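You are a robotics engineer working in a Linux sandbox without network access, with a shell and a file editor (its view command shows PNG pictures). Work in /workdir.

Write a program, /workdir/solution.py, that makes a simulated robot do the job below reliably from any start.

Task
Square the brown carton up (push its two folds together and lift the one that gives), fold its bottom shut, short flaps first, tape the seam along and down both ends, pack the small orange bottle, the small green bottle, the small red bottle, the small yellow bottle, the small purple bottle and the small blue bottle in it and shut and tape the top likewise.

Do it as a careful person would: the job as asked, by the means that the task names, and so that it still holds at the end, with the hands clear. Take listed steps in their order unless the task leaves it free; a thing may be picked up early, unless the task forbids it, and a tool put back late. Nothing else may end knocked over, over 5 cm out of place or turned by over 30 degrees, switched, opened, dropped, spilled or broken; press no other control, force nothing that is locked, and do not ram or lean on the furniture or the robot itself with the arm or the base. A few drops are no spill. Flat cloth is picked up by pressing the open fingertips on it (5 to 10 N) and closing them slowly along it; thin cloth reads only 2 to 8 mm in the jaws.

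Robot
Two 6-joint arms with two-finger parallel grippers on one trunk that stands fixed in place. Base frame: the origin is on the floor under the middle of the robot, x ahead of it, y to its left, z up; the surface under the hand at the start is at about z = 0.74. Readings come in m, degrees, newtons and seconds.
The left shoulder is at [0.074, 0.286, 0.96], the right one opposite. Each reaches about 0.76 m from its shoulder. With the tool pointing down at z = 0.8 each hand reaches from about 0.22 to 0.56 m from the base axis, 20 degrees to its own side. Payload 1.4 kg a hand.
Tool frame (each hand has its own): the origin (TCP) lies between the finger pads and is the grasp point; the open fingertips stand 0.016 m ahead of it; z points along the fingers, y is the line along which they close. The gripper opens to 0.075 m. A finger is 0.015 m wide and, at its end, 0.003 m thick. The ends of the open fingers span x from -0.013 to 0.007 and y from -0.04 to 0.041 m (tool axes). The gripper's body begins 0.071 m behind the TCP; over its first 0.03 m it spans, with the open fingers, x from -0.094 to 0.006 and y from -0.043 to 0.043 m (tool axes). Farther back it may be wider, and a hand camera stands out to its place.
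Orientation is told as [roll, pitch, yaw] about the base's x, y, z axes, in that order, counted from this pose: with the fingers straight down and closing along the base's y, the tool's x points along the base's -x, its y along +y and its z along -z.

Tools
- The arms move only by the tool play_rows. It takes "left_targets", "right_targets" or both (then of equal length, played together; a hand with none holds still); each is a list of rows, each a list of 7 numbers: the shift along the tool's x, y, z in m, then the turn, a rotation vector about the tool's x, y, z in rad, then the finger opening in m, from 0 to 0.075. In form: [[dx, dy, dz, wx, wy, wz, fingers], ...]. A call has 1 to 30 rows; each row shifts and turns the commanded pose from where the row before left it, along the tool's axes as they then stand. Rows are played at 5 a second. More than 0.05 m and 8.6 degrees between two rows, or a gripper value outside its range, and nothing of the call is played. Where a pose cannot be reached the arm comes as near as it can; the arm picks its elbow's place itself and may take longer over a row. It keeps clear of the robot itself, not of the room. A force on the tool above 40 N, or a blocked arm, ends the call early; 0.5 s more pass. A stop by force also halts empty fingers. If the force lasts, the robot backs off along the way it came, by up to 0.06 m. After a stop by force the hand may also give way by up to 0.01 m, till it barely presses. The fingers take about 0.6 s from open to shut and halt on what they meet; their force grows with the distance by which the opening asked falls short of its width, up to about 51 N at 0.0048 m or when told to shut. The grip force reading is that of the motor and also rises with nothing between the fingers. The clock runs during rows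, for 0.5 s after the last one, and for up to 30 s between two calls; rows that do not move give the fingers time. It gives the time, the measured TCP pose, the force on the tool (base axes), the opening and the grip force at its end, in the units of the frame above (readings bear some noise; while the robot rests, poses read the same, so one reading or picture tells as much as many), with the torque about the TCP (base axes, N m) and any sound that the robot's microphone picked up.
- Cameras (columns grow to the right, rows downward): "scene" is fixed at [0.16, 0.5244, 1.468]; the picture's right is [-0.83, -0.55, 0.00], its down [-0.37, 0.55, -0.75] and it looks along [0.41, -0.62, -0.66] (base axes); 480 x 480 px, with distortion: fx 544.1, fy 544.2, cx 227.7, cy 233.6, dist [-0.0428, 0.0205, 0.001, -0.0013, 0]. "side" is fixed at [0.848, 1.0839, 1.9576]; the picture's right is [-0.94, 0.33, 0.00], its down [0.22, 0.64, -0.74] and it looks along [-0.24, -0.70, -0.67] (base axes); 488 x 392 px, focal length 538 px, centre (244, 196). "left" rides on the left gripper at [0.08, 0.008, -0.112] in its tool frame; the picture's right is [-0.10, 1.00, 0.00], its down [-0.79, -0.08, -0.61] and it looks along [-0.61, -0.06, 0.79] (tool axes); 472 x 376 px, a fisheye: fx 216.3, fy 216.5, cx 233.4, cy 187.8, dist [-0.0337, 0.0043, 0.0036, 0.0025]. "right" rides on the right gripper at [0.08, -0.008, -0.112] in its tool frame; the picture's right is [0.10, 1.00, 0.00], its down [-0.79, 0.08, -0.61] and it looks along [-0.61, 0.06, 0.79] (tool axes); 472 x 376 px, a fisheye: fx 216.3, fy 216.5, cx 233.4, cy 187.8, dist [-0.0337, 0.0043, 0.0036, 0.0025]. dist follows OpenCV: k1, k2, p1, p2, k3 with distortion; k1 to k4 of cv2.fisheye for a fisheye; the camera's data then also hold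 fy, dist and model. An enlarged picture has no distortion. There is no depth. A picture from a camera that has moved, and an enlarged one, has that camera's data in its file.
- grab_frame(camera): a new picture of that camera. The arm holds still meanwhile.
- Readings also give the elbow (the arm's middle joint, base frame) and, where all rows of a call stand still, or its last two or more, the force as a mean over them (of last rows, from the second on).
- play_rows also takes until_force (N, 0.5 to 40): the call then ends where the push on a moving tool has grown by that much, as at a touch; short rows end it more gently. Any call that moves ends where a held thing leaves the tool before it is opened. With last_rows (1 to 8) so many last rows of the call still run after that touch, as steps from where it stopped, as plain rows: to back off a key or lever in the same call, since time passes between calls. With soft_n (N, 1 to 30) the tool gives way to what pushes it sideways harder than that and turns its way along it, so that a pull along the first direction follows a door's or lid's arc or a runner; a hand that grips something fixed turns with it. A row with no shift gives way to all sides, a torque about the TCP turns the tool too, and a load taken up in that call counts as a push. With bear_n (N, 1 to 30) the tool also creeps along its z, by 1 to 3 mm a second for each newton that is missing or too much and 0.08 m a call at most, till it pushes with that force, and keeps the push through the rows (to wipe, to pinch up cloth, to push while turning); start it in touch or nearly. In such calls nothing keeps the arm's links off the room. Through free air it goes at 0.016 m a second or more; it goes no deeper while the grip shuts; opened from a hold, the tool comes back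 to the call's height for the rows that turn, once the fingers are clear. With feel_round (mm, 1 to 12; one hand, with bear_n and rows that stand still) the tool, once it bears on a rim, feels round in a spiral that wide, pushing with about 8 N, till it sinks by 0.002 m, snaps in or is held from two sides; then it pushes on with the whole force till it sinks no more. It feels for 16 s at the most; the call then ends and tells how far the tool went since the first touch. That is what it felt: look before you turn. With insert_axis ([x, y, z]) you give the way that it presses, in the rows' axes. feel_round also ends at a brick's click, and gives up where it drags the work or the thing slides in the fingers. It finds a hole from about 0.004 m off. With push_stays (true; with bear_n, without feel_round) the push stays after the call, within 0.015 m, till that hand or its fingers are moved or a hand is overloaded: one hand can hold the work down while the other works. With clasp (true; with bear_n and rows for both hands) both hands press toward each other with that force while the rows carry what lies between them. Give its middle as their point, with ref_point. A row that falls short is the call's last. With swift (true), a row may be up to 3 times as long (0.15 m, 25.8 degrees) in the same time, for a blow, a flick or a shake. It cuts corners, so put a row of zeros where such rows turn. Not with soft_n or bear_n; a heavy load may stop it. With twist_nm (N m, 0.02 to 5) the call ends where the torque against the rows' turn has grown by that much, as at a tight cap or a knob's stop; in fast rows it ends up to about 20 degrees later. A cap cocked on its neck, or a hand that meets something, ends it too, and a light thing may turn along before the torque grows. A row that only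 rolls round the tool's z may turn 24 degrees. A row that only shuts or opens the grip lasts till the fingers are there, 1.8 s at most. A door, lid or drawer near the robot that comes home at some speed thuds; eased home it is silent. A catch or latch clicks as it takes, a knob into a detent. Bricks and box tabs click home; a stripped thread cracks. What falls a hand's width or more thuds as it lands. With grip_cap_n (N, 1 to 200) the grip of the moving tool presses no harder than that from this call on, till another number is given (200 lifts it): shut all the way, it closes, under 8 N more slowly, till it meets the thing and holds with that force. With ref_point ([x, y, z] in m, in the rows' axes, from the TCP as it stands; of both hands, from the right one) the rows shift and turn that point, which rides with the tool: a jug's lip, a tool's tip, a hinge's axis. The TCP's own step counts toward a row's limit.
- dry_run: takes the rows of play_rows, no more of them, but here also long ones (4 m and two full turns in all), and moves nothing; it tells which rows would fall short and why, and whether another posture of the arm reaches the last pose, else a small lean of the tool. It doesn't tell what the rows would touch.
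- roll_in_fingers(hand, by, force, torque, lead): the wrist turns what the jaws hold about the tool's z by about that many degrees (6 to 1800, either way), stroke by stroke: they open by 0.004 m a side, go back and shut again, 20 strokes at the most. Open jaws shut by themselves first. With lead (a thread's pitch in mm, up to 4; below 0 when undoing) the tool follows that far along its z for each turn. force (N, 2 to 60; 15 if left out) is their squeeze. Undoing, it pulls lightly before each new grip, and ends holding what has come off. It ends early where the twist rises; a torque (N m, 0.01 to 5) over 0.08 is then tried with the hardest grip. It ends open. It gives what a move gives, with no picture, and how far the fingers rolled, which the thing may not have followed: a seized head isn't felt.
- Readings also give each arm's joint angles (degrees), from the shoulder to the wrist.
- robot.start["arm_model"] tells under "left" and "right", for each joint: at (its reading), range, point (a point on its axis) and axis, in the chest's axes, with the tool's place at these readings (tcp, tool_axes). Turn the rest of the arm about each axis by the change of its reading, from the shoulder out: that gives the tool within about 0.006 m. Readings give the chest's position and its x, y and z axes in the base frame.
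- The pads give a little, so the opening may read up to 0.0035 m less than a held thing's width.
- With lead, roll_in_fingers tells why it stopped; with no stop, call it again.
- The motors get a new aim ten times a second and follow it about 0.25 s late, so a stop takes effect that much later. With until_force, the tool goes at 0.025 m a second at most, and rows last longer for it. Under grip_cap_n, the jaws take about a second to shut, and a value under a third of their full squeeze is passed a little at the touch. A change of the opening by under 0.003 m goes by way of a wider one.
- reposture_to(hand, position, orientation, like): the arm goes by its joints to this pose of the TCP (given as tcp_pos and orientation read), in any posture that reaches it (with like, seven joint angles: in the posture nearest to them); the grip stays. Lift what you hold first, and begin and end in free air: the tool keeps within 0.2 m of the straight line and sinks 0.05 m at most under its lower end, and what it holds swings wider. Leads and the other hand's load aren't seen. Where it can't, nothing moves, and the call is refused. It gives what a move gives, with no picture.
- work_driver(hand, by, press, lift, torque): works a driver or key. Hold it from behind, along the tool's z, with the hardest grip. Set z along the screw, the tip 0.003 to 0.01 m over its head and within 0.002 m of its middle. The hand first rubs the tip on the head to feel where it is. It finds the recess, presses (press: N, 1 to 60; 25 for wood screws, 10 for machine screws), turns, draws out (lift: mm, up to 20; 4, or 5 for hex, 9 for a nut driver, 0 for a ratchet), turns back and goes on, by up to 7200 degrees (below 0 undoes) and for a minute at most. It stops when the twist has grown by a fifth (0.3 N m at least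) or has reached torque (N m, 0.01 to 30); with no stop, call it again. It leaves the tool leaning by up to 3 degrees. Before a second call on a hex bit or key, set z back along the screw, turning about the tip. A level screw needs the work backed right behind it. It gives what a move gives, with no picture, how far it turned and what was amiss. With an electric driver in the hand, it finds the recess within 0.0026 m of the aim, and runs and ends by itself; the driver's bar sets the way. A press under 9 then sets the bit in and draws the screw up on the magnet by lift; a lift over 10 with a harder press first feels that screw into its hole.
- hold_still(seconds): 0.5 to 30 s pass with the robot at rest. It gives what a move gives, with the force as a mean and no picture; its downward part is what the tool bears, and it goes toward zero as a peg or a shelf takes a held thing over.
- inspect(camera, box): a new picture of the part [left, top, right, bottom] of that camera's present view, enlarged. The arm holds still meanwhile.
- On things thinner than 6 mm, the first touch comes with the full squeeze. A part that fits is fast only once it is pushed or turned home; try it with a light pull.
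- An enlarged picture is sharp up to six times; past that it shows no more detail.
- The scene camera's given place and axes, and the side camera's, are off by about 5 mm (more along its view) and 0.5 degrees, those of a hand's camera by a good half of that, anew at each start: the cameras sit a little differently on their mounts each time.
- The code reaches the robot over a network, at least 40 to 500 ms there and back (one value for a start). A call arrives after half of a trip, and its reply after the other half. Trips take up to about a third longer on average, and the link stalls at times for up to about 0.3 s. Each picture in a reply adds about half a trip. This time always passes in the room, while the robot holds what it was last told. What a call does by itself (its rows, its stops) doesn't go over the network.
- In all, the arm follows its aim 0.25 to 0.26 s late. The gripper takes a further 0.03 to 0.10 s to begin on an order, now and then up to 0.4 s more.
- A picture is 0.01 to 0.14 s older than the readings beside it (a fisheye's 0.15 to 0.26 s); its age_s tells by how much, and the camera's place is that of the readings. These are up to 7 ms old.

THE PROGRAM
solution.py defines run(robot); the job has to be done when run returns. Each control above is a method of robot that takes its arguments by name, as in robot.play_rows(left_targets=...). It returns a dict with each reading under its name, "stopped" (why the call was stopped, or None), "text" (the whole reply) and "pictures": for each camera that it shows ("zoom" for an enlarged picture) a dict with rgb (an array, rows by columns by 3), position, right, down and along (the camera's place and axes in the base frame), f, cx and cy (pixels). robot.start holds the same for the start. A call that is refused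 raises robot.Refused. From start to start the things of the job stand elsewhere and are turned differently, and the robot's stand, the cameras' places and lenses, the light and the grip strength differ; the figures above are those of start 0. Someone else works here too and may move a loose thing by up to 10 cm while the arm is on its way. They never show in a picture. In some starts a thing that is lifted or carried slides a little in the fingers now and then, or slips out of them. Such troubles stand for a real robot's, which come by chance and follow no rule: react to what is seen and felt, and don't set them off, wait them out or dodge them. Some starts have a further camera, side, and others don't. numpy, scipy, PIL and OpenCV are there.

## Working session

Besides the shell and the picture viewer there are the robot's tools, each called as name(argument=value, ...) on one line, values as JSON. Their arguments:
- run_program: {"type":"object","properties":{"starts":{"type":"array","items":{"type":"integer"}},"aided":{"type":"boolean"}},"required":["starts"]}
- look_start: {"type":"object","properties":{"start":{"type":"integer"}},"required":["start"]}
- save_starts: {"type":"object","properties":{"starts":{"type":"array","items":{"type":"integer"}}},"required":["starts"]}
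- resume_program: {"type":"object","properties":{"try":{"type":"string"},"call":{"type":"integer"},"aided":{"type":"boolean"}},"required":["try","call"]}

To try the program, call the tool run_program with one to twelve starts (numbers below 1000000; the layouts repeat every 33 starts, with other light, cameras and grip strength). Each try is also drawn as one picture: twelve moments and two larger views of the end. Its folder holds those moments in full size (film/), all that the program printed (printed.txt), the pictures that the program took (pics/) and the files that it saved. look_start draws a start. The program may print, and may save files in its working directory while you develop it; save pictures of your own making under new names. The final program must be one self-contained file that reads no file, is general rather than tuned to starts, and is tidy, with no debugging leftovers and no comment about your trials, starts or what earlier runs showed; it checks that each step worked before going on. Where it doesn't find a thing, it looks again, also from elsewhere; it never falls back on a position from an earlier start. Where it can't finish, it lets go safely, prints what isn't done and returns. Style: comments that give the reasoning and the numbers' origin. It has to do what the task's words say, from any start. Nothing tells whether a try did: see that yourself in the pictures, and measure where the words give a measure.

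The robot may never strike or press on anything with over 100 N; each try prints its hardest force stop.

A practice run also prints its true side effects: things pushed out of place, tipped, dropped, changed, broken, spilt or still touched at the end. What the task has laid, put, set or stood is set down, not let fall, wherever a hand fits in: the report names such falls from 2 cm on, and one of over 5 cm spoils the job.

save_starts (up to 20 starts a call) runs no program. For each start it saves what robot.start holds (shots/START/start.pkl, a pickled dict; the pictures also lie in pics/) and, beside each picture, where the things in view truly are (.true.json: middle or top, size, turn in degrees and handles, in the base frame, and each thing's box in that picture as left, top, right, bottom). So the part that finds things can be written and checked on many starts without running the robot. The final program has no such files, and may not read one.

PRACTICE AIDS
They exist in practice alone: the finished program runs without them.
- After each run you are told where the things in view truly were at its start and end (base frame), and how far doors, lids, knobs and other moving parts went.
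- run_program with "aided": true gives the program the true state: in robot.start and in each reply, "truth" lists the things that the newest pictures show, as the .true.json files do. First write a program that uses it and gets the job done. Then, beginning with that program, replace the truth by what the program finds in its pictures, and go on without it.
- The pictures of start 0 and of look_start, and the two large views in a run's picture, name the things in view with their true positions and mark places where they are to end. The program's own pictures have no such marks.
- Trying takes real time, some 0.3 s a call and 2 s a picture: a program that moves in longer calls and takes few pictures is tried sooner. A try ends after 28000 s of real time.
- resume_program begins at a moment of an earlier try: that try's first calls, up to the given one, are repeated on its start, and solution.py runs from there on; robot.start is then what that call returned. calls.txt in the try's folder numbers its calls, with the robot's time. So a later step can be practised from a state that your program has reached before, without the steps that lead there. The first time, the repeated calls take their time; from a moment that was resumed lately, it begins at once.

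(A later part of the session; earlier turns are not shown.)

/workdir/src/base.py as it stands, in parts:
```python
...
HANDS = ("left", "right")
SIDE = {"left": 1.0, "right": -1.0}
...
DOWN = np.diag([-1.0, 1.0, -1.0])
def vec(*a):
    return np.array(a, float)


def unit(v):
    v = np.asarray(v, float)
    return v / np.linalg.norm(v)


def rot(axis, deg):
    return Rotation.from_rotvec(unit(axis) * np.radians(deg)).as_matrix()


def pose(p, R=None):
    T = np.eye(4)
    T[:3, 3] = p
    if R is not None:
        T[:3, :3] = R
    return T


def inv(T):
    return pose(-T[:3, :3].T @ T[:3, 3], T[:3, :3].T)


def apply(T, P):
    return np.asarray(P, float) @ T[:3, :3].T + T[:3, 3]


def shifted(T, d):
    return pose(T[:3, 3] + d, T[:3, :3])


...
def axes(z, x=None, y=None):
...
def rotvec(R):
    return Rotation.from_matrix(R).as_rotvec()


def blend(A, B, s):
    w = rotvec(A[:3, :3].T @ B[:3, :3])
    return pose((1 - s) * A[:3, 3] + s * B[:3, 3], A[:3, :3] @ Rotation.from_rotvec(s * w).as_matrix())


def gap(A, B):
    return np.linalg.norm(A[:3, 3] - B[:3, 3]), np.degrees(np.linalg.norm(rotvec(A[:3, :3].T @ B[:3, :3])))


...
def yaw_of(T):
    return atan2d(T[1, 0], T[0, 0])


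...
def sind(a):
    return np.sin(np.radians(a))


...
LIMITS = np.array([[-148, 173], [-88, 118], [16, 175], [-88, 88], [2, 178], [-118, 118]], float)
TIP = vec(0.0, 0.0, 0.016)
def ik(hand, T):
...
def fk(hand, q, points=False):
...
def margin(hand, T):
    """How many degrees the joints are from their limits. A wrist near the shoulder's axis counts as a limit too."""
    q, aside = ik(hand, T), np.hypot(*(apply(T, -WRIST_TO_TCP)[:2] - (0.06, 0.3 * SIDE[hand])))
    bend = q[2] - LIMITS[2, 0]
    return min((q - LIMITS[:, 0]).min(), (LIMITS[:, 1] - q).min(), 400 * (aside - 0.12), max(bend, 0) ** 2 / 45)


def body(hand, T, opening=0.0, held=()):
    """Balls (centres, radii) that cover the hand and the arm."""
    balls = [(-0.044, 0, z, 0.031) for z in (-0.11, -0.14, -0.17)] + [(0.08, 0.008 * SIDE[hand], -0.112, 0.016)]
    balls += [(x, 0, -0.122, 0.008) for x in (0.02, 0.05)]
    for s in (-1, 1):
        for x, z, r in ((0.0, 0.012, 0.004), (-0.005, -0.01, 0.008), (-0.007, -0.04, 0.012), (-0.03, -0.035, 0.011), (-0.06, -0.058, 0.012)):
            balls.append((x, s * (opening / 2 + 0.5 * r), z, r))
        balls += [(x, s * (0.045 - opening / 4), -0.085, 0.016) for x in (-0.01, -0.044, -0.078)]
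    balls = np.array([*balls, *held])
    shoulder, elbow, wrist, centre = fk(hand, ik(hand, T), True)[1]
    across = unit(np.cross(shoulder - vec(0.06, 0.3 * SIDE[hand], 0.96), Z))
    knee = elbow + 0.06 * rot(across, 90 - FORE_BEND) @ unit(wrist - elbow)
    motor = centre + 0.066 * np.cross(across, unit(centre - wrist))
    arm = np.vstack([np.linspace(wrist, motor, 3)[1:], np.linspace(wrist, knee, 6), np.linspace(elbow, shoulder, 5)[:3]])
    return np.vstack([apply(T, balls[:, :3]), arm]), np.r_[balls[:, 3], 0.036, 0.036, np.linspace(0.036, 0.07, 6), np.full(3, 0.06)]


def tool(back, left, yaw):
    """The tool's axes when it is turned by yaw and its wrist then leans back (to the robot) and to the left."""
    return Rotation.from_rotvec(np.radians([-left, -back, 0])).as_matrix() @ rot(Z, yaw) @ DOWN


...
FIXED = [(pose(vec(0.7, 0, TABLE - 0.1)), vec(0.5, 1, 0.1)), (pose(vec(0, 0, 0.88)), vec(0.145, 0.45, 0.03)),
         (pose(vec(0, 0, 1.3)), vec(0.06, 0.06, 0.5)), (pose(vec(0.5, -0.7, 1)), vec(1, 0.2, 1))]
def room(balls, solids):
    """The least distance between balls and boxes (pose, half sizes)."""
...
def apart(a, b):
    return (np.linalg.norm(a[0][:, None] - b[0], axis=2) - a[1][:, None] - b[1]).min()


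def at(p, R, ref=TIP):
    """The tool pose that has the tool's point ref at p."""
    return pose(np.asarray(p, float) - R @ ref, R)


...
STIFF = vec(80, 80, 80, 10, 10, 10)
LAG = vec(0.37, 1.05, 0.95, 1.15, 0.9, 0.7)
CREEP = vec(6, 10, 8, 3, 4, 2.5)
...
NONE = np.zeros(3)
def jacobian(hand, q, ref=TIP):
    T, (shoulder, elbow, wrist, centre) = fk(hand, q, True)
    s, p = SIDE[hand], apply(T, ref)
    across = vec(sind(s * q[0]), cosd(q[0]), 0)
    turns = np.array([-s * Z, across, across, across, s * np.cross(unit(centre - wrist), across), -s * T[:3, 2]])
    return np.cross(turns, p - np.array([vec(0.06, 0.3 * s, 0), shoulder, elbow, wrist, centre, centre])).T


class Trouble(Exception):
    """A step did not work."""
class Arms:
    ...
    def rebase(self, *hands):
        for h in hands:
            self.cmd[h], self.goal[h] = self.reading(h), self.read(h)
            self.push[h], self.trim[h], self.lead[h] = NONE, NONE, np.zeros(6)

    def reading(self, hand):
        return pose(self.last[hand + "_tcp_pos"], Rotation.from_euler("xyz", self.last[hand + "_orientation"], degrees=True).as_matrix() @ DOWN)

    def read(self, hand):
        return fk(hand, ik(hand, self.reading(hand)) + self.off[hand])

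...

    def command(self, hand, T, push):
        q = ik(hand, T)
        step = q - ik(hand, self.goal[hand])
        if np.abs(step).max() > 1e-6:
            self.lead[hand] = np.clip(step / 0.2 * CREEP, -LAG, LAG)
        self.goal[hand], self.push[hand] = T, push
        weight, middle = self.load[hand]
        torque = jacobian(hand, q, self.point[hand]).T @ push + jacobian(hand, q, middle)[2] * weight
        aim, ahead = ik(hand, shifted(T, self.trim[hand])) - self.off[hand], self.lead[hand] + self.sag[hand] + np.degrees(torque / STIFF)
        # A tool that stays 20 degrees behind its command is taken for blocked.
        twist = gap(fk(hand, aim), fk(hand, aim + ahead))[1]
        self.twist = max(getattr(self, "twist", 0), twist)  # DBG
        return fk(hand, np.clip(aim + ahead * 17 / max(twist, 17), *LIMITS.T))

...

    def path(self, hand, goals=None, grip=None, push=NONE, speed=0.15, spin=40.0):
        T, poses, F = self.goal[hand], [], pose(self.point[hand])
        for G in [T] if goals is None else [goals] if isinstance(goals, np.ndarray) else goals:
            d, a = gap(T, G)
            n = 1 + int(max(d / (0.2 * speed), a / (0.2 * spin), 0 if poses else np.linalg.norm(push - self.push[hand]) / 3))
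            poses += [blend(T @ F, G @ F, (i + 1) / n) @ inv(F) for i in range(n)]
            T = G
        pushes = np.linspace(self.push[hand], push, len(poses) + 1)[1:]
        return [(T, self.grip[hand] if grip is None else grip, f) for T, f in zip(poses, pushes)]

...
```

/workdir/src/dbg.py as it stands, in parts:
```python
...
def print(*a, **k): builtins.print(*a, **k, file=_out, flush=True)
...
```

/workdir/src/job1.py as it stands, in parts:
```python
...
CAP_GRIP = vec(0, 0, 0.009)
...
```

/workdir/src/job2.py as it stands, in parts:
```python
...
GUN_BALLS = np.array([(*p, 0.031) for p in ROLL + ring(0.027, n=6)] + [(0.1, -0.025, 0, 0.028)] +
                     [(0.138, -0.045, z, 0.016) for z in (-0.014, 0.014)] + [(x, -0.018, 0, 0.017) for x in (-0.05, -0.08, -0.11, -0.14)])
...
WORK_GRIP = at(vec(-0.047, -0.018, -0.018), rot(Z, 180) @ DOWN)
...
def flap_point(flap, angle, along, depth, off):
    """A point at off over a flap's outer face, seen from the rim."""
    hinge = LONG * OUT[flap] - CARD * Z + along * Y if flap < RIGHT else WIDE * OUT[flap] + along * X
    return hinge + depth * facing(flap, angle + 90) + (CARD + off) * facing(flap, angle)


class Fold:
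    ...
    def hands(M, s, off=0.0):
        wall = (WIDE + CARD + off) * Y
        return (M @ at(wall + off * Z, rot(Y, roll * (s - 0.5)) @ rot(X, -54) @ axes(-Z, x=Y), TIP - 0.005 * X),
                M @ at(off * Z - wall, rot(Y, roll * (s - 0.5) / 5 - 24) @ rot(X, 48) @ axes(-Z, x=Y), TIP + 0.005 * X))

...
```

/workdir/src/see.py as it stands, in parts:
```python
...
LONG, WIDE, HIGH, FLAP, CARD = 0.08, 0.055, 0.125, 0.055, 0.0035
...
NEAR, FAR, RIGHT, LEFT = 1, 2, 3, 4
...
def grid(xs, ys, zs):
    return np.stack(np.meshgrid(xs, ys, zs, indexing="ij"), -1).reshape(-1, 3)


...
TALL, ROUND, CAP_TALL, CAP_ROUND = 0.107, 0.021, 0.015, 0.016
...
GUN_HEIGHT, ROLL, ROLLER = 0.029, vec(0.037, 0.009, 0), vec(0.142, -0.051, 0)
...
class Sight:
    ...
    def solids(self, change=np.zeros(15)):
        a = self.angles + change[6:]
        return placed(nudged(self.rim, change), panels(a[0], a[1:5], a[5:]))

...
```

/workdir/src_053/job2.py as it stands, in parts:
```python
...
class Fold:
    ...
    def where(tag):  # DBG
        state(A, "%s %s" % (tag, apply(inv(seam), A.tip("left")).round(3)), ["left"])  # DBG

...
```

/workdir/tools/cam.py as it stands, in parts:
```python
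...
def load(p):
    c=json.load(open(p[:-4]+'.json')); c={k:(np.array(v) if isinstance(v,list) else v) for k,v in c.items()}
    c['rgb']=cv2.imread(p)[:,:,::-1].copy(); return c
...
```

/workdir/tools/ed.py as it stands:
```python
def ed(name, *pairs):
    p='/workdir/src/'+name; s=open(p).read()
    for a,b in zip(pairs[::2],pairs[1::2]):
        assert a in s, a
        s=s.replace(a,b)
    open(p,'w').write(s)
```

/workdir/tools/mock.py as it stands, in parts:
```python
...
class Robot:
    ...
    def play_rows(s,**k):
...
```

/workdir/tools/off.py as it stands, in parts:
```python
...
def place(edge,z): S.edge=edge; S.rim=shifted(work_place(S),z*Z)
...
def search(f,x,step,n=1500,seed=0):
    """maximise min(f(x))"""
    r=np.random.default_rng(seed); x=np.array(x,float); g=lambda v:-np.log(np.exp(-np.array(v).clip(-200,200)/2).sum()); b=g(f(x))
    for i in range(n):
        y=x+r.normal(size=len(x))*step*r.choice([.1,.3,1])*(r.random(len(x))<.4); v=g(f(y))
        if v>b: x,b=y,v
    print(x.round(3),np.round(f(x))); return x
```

```bash
cd /workdir/tools; cat off.py; cat > /tmp/e.py <<'EOF'
from ed import ed
s=open('/workdir/src/base.py').read()
a=s.index('def body('); b=s.index('    shoulder, elbow, wrist, centre = fk(hand, ik(hand, T), True)[1]')
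s=s[:a]+'''# A finger as balls (x, z, radius): its straight front edge, and its back, which stops a flap along a slope of 47 degrees.
FINGER_BALLS = [(0.0, 0.012, 0.004), (-0.002, -0.012, 0.007), (-0.005, -0.036, 0.011), (-0.008, -0.06, 0.014),
                (-0.019, -0.008, 0.007), (-0.033, -0.023, 0.009), (-0.047, -0.038, 0.011), (-0.062, -0.056, 0.013)]


def gripper(hand, opening):
    """Balls (x, y, z, radius) that cover the fingers, their racks, the motor and the camera, in the tool's axes."""
    balls = [(x, s * (opening / 2 + 0.7 * r), z, r) for x, z, r in FINGER_BALLS for s in (-1, 1)]
    balls += [(x, s * (0.045 - opening / 4), -0.085, 0.016) for x in (-0.01, -0.044, -0.078) for s in (-1, 1)]
    balls += [(-0.044, 0, z, 0.031) for z in (-0.11, -0.14, -0.17)]
    return balls + [(0.02, 0, -0.122, 0.008), (0.05, 0, -0.122, 0.008), (0.08, 0.008 * SIDE[hand], -0.112, 0.018)]


def body(hand, T, opening=0.0, held=()):
    """Balls (centres, radii) that cover the hand and the arm."""
    balls = np.array([*gripper(hand, opening), *held])
'''+s[b:]
open('/workdir/src/base.py','w').write(s)
EOF
python3 - < /tmp/e.py; ./dev; cat > /tmp/a.py <<'EOF'
exec(open('/workdir/tools/off.py').read())
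pt=apply(inv(WORK_GRIP),ROLLER); mid=apply(inv(WORK_GRIP),0.02*X)
def tw(T,push):
    q=ik('left',T); t=jacobian('left',q,pt).T@push+jacobian('left',q,mid)[2]*4.3
    return gap(T,fk('left',q+np.degrees(t/STIFF)))[1]
for x,y,z in ((.40,.035,.92),(.41,.01,.92),(.43,.01,.92),(.43,-.02,.92),(.41,.01,.8685),(.475,-.02,.92)):
  for yaw in (-165,-155,-145):
    rim=pose(vec(x,y,z),rot(Z,yaw)); seam=rim@pose(NONE,rot(Z,180)); ahead=seam[:3,0]
    def gun(s,z,lean): return seam @ at(vec(s, 0, z), rot(Y, lean) @ np.column_stack([-Z, -X, Y]), ROLLER) @ WORK_GRIP
    R=body('right',rim@at(flap_point(RIGHT,90,-.058,.033,0),rot(Z,238)@rot(Y,-34)@DOWN,TIP+vec(0,-.037,0)),.074)
    held=np.c_[apply(inv(WORK_GRIP), GUN_BALLS[:, :3]), GUN_BALLS[:, 3]]
    print(x,y,z,yaw,' | '.join('%d: %.1f m%.0f a%.0f'%(l,tw(gun(-.0955,-.04,l),5.5*ahead+Z),margin('left',gun(-.11,-.04,l)),1000*apart(R,body('left',gun(-.088,0,l),.02,held))) for l in (-30,-15,0)), 'far', ik('left',gun(.1,0,52)).round(), '%.1f'%tw(gun(.0955,-.04,52),-6*ahead-2*Z))
EOF
python3 - < /tmp/a.py
```

```text
"""offline: the program's names with a stand-in robot"""
import os,sys,pickle
sys.path.insert(0,'/workdir/tools')
from mock import Robot
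os.chdir('/tmp'); exec(compile(open('/workdir/solution.py').read(),'solution.py','exec'))
MOCK=True
A=Arms(Robot(3)); S=Sight(A); S.edge=.3; S.angles[0]=90
def place(edge,z): S.edge=edge; S.rim=shifted(work_place(S),z*Z)
def cmd(h,T,f): A.goal[h]=T; A.lead[h]=np.zeros(6); A.twist=0; return A.command(h,T,f)
def search(f,x,step,n=1500,seed=0):
    """maximise min(f(x))"""
    r=np.random.default_rng(seed); x=np.array(x,float); g=lambda v:-np.log(np.exp(-np.array(v).clip(-200,200)/2).sum()); b=g(f(x))
    for i in range(n):
        y=x+r.normal(size=len(x))*step*r.choice([.1,.3,1])*(r.random(len(x))<.4); v=g(f(y))
        if v>b: x,b=y,v
    print(x.round(3),np.round(f(x))); return x
0.4 0.035 0.92 -165 -30: 15.5 m12 a60 | -15: 18.7 m19 a57 | 0: 20.3 m25 a39 far [  4.  52.  59. -21.  19.  52.] 12.7
0.4 0.035 0.92 -155 -30: 11.9 m20 a51 | -15: 14.8 m23 a28 | 0: 17.4 m27 a21 far [  1.  41.  79. -30.  26.  52.] 12.4
0.4 0.035 0.92 -145 -30: 9.9 m30 a2 | -15: 11.7 m30 a-3 | 0: 14.1 m31 a-1 far [ -3.  31.  96. -36.  32.  52.] 11.9
0.41 0.01 0.92 -165 -30: 15.6 m16 a60 | -15: 18.5 m23 a50 | 0: 20.0 m29 a34 far [  6.  56.  51. -18.  21.  52.] 12.5
0.41 0.01 0.92 -155 -30: 12.2 m25 a37 | -15: 14.8 m28 a19 | 0: 17.2 m32 a13 far [  3.  43.  75. -28.  28.  52.] 12.1
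0.41 0.01 0.92 -145 -30: 10.2 m35 a-11 | -15: 11.8 m35 a-11 | 0: 14.0 m36 a-9 far [  1.  33.  93. -35.  36.  52.] 11.6
0.43 0.01 0.92 -165 -30: 16.7 m17 a60 | -15: 19.3 m24 a45 | 0: 20.5 m32 a32 far [  6.  65.  34. -10.  21.  52.] 12.4
0.43 0.01 0.92 -155 -30: 13.1 m26 a28 | -15: 15.7 m29 a13 | 0: 17.8 m34 a11 far [  3.  49.  66. -24.  28.  52.] 12.1
0.43 0.01 0.92 -145 -30: 10.7 m35 a-21 | -15: 12.5 m37 a-17 | 0: 14.7 m38 a-10 far [  0.  37.  86. -33.  35.  52.] 11.6
0.43 -0.02 0.92 -165 -30: 16.1 m22 a60 | -15: 18.6 m29 a36 | 0: 19.9 m36 a25 far [ 9. 68. 29. -7. 24. 52.] 12.2
0.43 -0.02 0.92 -155 -30: 12.8 m32 a16 | -15: 15.2 m35 a5 | 0: 17.2 m38 a3 far [  6.  49.  64. -24.  31.  52.] 11.8
0.43 -0.02 0.92 -145 -30: 10.6 m36 a-32 | -15: 12.2 m43 a-24 | 0: 14.2 m43 a-18 far [  4.  37.  85. -32.  39.  52.] 11.3
0.41 0.01 0.8685 -165 -30: 15.4 m9 a60 | -15: 18.4 m14 a57 | 0: 20.1 m21 a33 far [  6.  59.  58. -27.  21.  52.] 12.7
0.41 0.01 0.8685 -155 -30: 12.0 m18 a51 | -15: 14.7 m21 a29 | 0: 17.2 m24 a12 far [  3.  47.  80. -37.  28.  52.] 12.4
0.41 0.01 0.8685 -145 -30: 10.1 m21 a9 | -15: 11.7 m29 a5 | 0: 13.9 m29 a-9 far [  1.  38.  97. -45.  36.  52.] 11.9
0.475 -0.02 0.92 -165 -30: 18.1 m26 a47 | -15: 20.0 m34 a25 | 0: 20.8 m42 a22 far [  8.  77. -79.  -0.  23.  52.] 55.3
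0.475 -0.02 0.92 -155 -30: 14.7 m35 a-2 | -15: 16.9 m39 a-7 | 0: 18.5 m44 a-2 far [ 6. 66. 32. -8. 31. 52.] 11.7
0.475 -0.02 0.92 -145 -30: 12.0 m37 a-46 | -15: 13.7 m44 a-39 | 0: 15.6 m48 a-24 far [  4.  48.  67. -25.  39.  52.] 11.3
```

```bash
cd /workdir/tools; cat > /tmp/e.py <<'EOF'
s=open('/workdir/src/base.py').read()
a=s.index('    def command('); b=s.index('    def path(')
s=s[:a]+'''    def command(self, hand, T, push, most=17.0):
        q = ik(hand, T)
        step = q - ik(hand, self.goal[hand])
        if np.abs(step).max() > 1e-6:
            self.lead[hand] = np.clip(step / 0.2 * CREEP, -LAG, LAG)
        self.goal[hand], self.push[hand] = T, push
        weight, middle = self.load[hand]
        torque = jacobian(hand, q, self.point[hand]).T @ push + jacobian(hand, q, middle)[2] * weight
        aim, ahead = ik(hand, shifted(T, self.trim[hand])) - self.off[hand], self.lead[hand] + self.sag[hand] + np.degrees(torque / STIFF)
        # A tool that stays 20 degrees behind its command is taken for blocked.
        twist = gap(fk(hand, aim), fk(hand, aim + ahead))[1]
        self.twist = max(getattr(self, "twist", 0), twist)  # DBG
        return fk(hand, np.clip(aim + ahead * most / max(twist, most), *LIMITS.T))

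    def parted(self, aims, least):
        """The aims, moved till they have the least gaps to the other arm and to the robot's body, and the gaps that they have."""
        for _ in range(4):
            balls = {h: body(h, aims.get(h, self.cmd[h]), self.grip[h]) for h in HANDS}
            gaps, moves = np.ones(2), {h: NONE for h in aims}
            for h in aims:
                P, radii = balls[h]
                stand = np.vstack([P.clip(T[:3, 3] - half, T[:3, 3] + half) for T, half in FIXED[1:3]]), 0.0
                for k, (Q, others) in enumerate((balls[HANDS[h == "left"]], stand)):
                    d = np.linalg.norm(P[:, None] - Q, axis=2) - radii[:, None] - others
                    i, j = np.unravel_index(d.argmin(), d.shape)
                    gaps[k] = min(gaps[k], d[i, j])
                    moves[h] = moves[h] + unit(P[i] - Q[j] + 1e-6) * max(least[k] - d[i, j], 0) / (1 if k else len(aims))
            if (gaps > least - 0.001).all():
                break
            self.parting = np.maximum(getattr(self, "parting", 0), least - gaps)  # DBG
            aims = {h: shifted(T, moves[h]) for h, T in aims.items()}
        return aims, gaps

    def rows(self, steps, least):
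        """The rows for as many steps as fit into one call, the commands at their end, the step of each row, and the least gaps."""
        rows, cmd, owners, nearest = {h + "_targets": [] for h in steps[0][0]}, dict(self.cmd), [], 1.0
        for i, (aims, openings) in enumerate(steps):
            aims, gaps = self.parted(aims, least)
            parts = 1 + int(max((gap(cmd[h], aims[h]) / vec(0.049, 8.5)).max() for h in aims))
            if parts + len(owners) > 30:
                break
            owners, nearest = owners + [i] * parts, np.minimum(nearest, gaps)
            for h in aims:
                for T in [blend(cmd[h], aims[h], (k + 1) / parts) for k in range(parts)]:
                    D, cmd[h] = inv(cmd[h]) @ T, T
                    rows[h + "_targets"].append([float(a) for a in (*D[:3, 3], *rotvec(D[:3, :3]), openings[h])])
        return rows, cmd, owners, nearest

    def eased(self, hand, path):
        """Draws a long last row out, so that the arm does not swing past its end and stick there."""
        before, (T, opening, push) = path[-2][0] if len(path) > 1 else self.goal[hand], path[-1]
        step = np.abs(ik(hand, T) - ik(hand, before)).max()
        shares = (0.5, 0.78, 0.92, 1) if step > 2.5 else (0.55, 0.85, 1) if step > 0.8 else (1,)
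        return path[:-1] + [(blend(before, T, s), opening, push) for s in shares]

    def play(self, paths, twist=17.0):
        """paths: {hand: [(pose, opening, push), ...]}, one entry a row."""
        paths, steps, done, least = {h: self.eased(h, p) for h, p in paths.items()}, [], 0, vec(0.002, 0.01)
        for h, p in paths.items():  # DBG
            T = min((r[0] for r in p), key=lambda T: margin(h, T))  # DBG
            if margin(h, T) < -1: print("   limit", h, ik(h, T).round())  # DBG
        for i in range(max(map(len, paths.values()))):
            row = {h: path[min(i, len(path) - 1)] for h, path in paths.items()}
            self.grip.update({h: opening for h, (_, opening, _) in row.items()})
            steps.append(({h: self.command(h, T, push, twist) for h, (T, _, push) in row.items()}, dict(self.grip)))
        if self.twist > 17: print('   twist', self.robot.n + 1, round(self.twist)); self.twist = 0  # DBG
        while done < len(steps):
            rows, cmd, owners, nearest = self.rows(steps[done:], least)
            # The robot keeps the commanded poses clear of itself, though a hand that presses never gets to its own.
            answer = self.robot.dry_run(**rows)["text"] if nearest.min() < 0.05 else ""
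            met = np.array(["other arm" in answer, "robot's body" in answer]) & (least < 0.05)
            if met.any():
                least = np.where(met, np.maximum(least, nearest) + 0.006, least)
                continue
            if np.any(getattr(self, 'parting', 0)): print('   parted', self.robot.n + 1, np.round(self.parting * 1000), np.round(least * 1000)); self.parting = 0  # DBG
            self.last, self.cmd = self.robot.play_rows(**rows), cmd
            self.heard += [sound for line in self.last["text"].split("\\n") if "heard" in line for sound in re.findall(r"\\brip\\b|\\bsnap\\b", line)]
            stop = self.last["stopped"]
            if stop or "out of reach" in self.last["text"]: print("!!", self.robot.n, (stop or "")[:120], [l[:6] + l[50:] for l in self.last["text"].split("\\n") if "reach" in l], nearest)  # DBG
            if stop:
                # A stop takes the push off both hands. One that presses may be taken for blocked, and then goes on more gently.
                row = re.search(r"row (\\d+).*blocked", stop)
                if row and twist > 13 and any(self.push[h].any() for h in paths):
                    self.cmd, done = {h: self.reading(h) for h in HANDS}, done + owners[int(row.group(1)) - 1]
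                    later = {h: paths.get(h, [])[done:] or [(self.goal[h], self.grip[h], self.push[h])] for h in HANDS}
                    return self.play({h: [(*p[0][:2], s * p[0][2]) for s in (0.4, 0.7)] + p for h, p in later.items()}, twist - 2)
                self.rebase(*HANDS)
                raise Trouble(stop.split("): ")[-1].split(";")[0])
            if "out of reach" in self.last["text"]:
                pushes = dict(self.push)
                self.rebase(*paths)
                self.cmd.update({h: self.command(h, self.goal[h], pushes[h]) for h in paths})
                raise Trouble("a pose was out of reach")
            done += owners[-1] + 1

'''+s[b:]
open('/workdir/src/base.py','w').write(s)
EOF
python3 - < /tmp/e.py; ./dev; cat > /tmp/a.py <<'EOF'
exec(open('/workdir/tools/off.py').read())
B=np.array(gripper('right',.036)); 
# denser: midpoints along the finger edges
def dense(B):
    out=[B]
    for i,j in ((0,1),(1,2),(2,3),(3,8),(0,4),(4,5),(5,6),(6,7),(7,10),(8,9),(9,10),(3,7),(2,6)):
        for s in (0,1): out.append(np.array([B[2*i+s]*(1-t)+B[2*j+s]*t for t in (1/3,2/3)]))
    return np.vstack(out)
D=dense(B)
place(.3,.8685); walls=S.solids()
tilts=grid(np.arange(-10,11,2.5),np.arange(-10,11,2.5),0)[:,:2]; tilts=tilts[np.hypot(*tilts.T)<11.3]
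for slot in ((-.053,-.028),(-.053,.028),(.053,-.028),(.053,.028),(0,-.028),(0,.026)):
    out=[]
    for lean in (4,12,20,28,36):
        hold=at((TALL-CAP_TALL/2)*Z,rot(Z,180)@tool(lean,0,0),CAP_GRIP)
        def holding(foot,tilt,yaw): return S.rim @ pose(foot + (CARD - HIGH + ROUND * sind(np.hypot(*tilt))) * Z, rot(X, tilt[0]) @ rot(Y, tilt[1]) @ rot(Z, yaw - yaw_of(hold))) @ hold
        def m(t,yaw):
            T=holding(vec(*slot,0),t,yaw); return room((apply(T,D[:,:3]),D[:,3]),walls), margin('right',shifted(T,.06*Z))
        t,yaw=max(((t,y) for t in tilts for y in (-90,-60,-30,-15,0,15,30,60,90)),key=lambda c:(lambda r,g:min(r,g/600))(*m(*c))-.0001*np.hypot(*c[0]))
        r,g=m(t,yaw); out.append('%d: y%d t(%g %g) r%.0f m%.0f'%(lean,yaw,*t,r*1000,g))
    print(slot,' | '.join(out))
EOF
time python3 - < /tmp/a.py
```

```text
(-0.053, -0.028) 4: y-90 t(2.5 10) r8 m11 | 12: y-90 t(-2.5 10) r10 m9 | 20: y-90 t(-5 10) r7 m4 | 28: y90 t(-5 10) r7 m31 | 36: y90 t(-2.5 10) r10 m33
(-0.053, 0.028) 4: y90 t(-2.5 10) r8 m19 | 12: y90 t(2.5 10) r10 m20 | 20: y90 t(7.5 7.5) r7 m13 | 28: y90 t(7.5 7.5) r3 m17 | 36: y15 t(-10 2.5) r2 m68
(0.053, -0.028) 4: y0 t(-7.5 0) r6 m18 | 12: y0 t(-7.5 -2.5) r6 m26 | 20: y0 t(-7.5 -5) r6 m34 | 28: y90 t(-5 -10) r7 m7 | 36: y90 t(-2.5 -10) r10 m10
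(0.053, 0.028) 4: y0 t(7.5 0) r6 m10 | 12: y0 t(7.5 -2.5) r6 m19 | 20: y90 t(5 -7.5) r7 m5 | 28: y0 t(7.5 -7.5) r5 m36 | 36: y-15 t(-10 -5) r-1 m56
(0, -0.028) 4: y-90 t(2.5 2.5) r8 m6 | 12: y-90 t(-2.5 5) r12 m8 | 20: y90 t(-10 0) r13 m17 | 28: y90 t(-7.5 0) r9 m19 | 36: y90 t(-2.5 0) r12 m22
(0, 0.026) 4: y90 t(-2.5 0) r10 m6 | 12: y90 t(2.5 0) r10 m7 | 20: y90 t(5 0) r11 m10 | 28: y90 t(10 0) r13 m11 | 36: y0 t(7.5 -7.5) r6 m44
real	0m7.615s
user	0m7.639s
sys	0m0.060s
```

```bash
cd /workdir; ls; ls src tools; wc -l src/*.py solution.py
```

```text
__pycache__
pics
runs
shots
solution.py
src
src_053
start0
tools
v
src:
base.py
dbg.py
devrun.py
gun.py
job1.py
job2.py
old
see.py

tools:
a.py
an.py
b.py
bt.py
c.py
cal.py
cam.py
dev
ed.py
fitc.py
fl.py
gaps.py
h.py
jq.py
last
lay.py
looks
mk
mm
mock.py
mont.py
o
off.py
opt.py
ov.py
pk.py
q.py
redo.py
show
sum
t.py
t2.py
tr.py
vis.py
wt.py
   491 src/base.py
   108 src/dbg.py
    13 src/devrun.py
    37 src/gun.py
   450 src/job1.py
   495 src/job2.py
   334 src/see.py
  1891 solution.py
  3819 total
```

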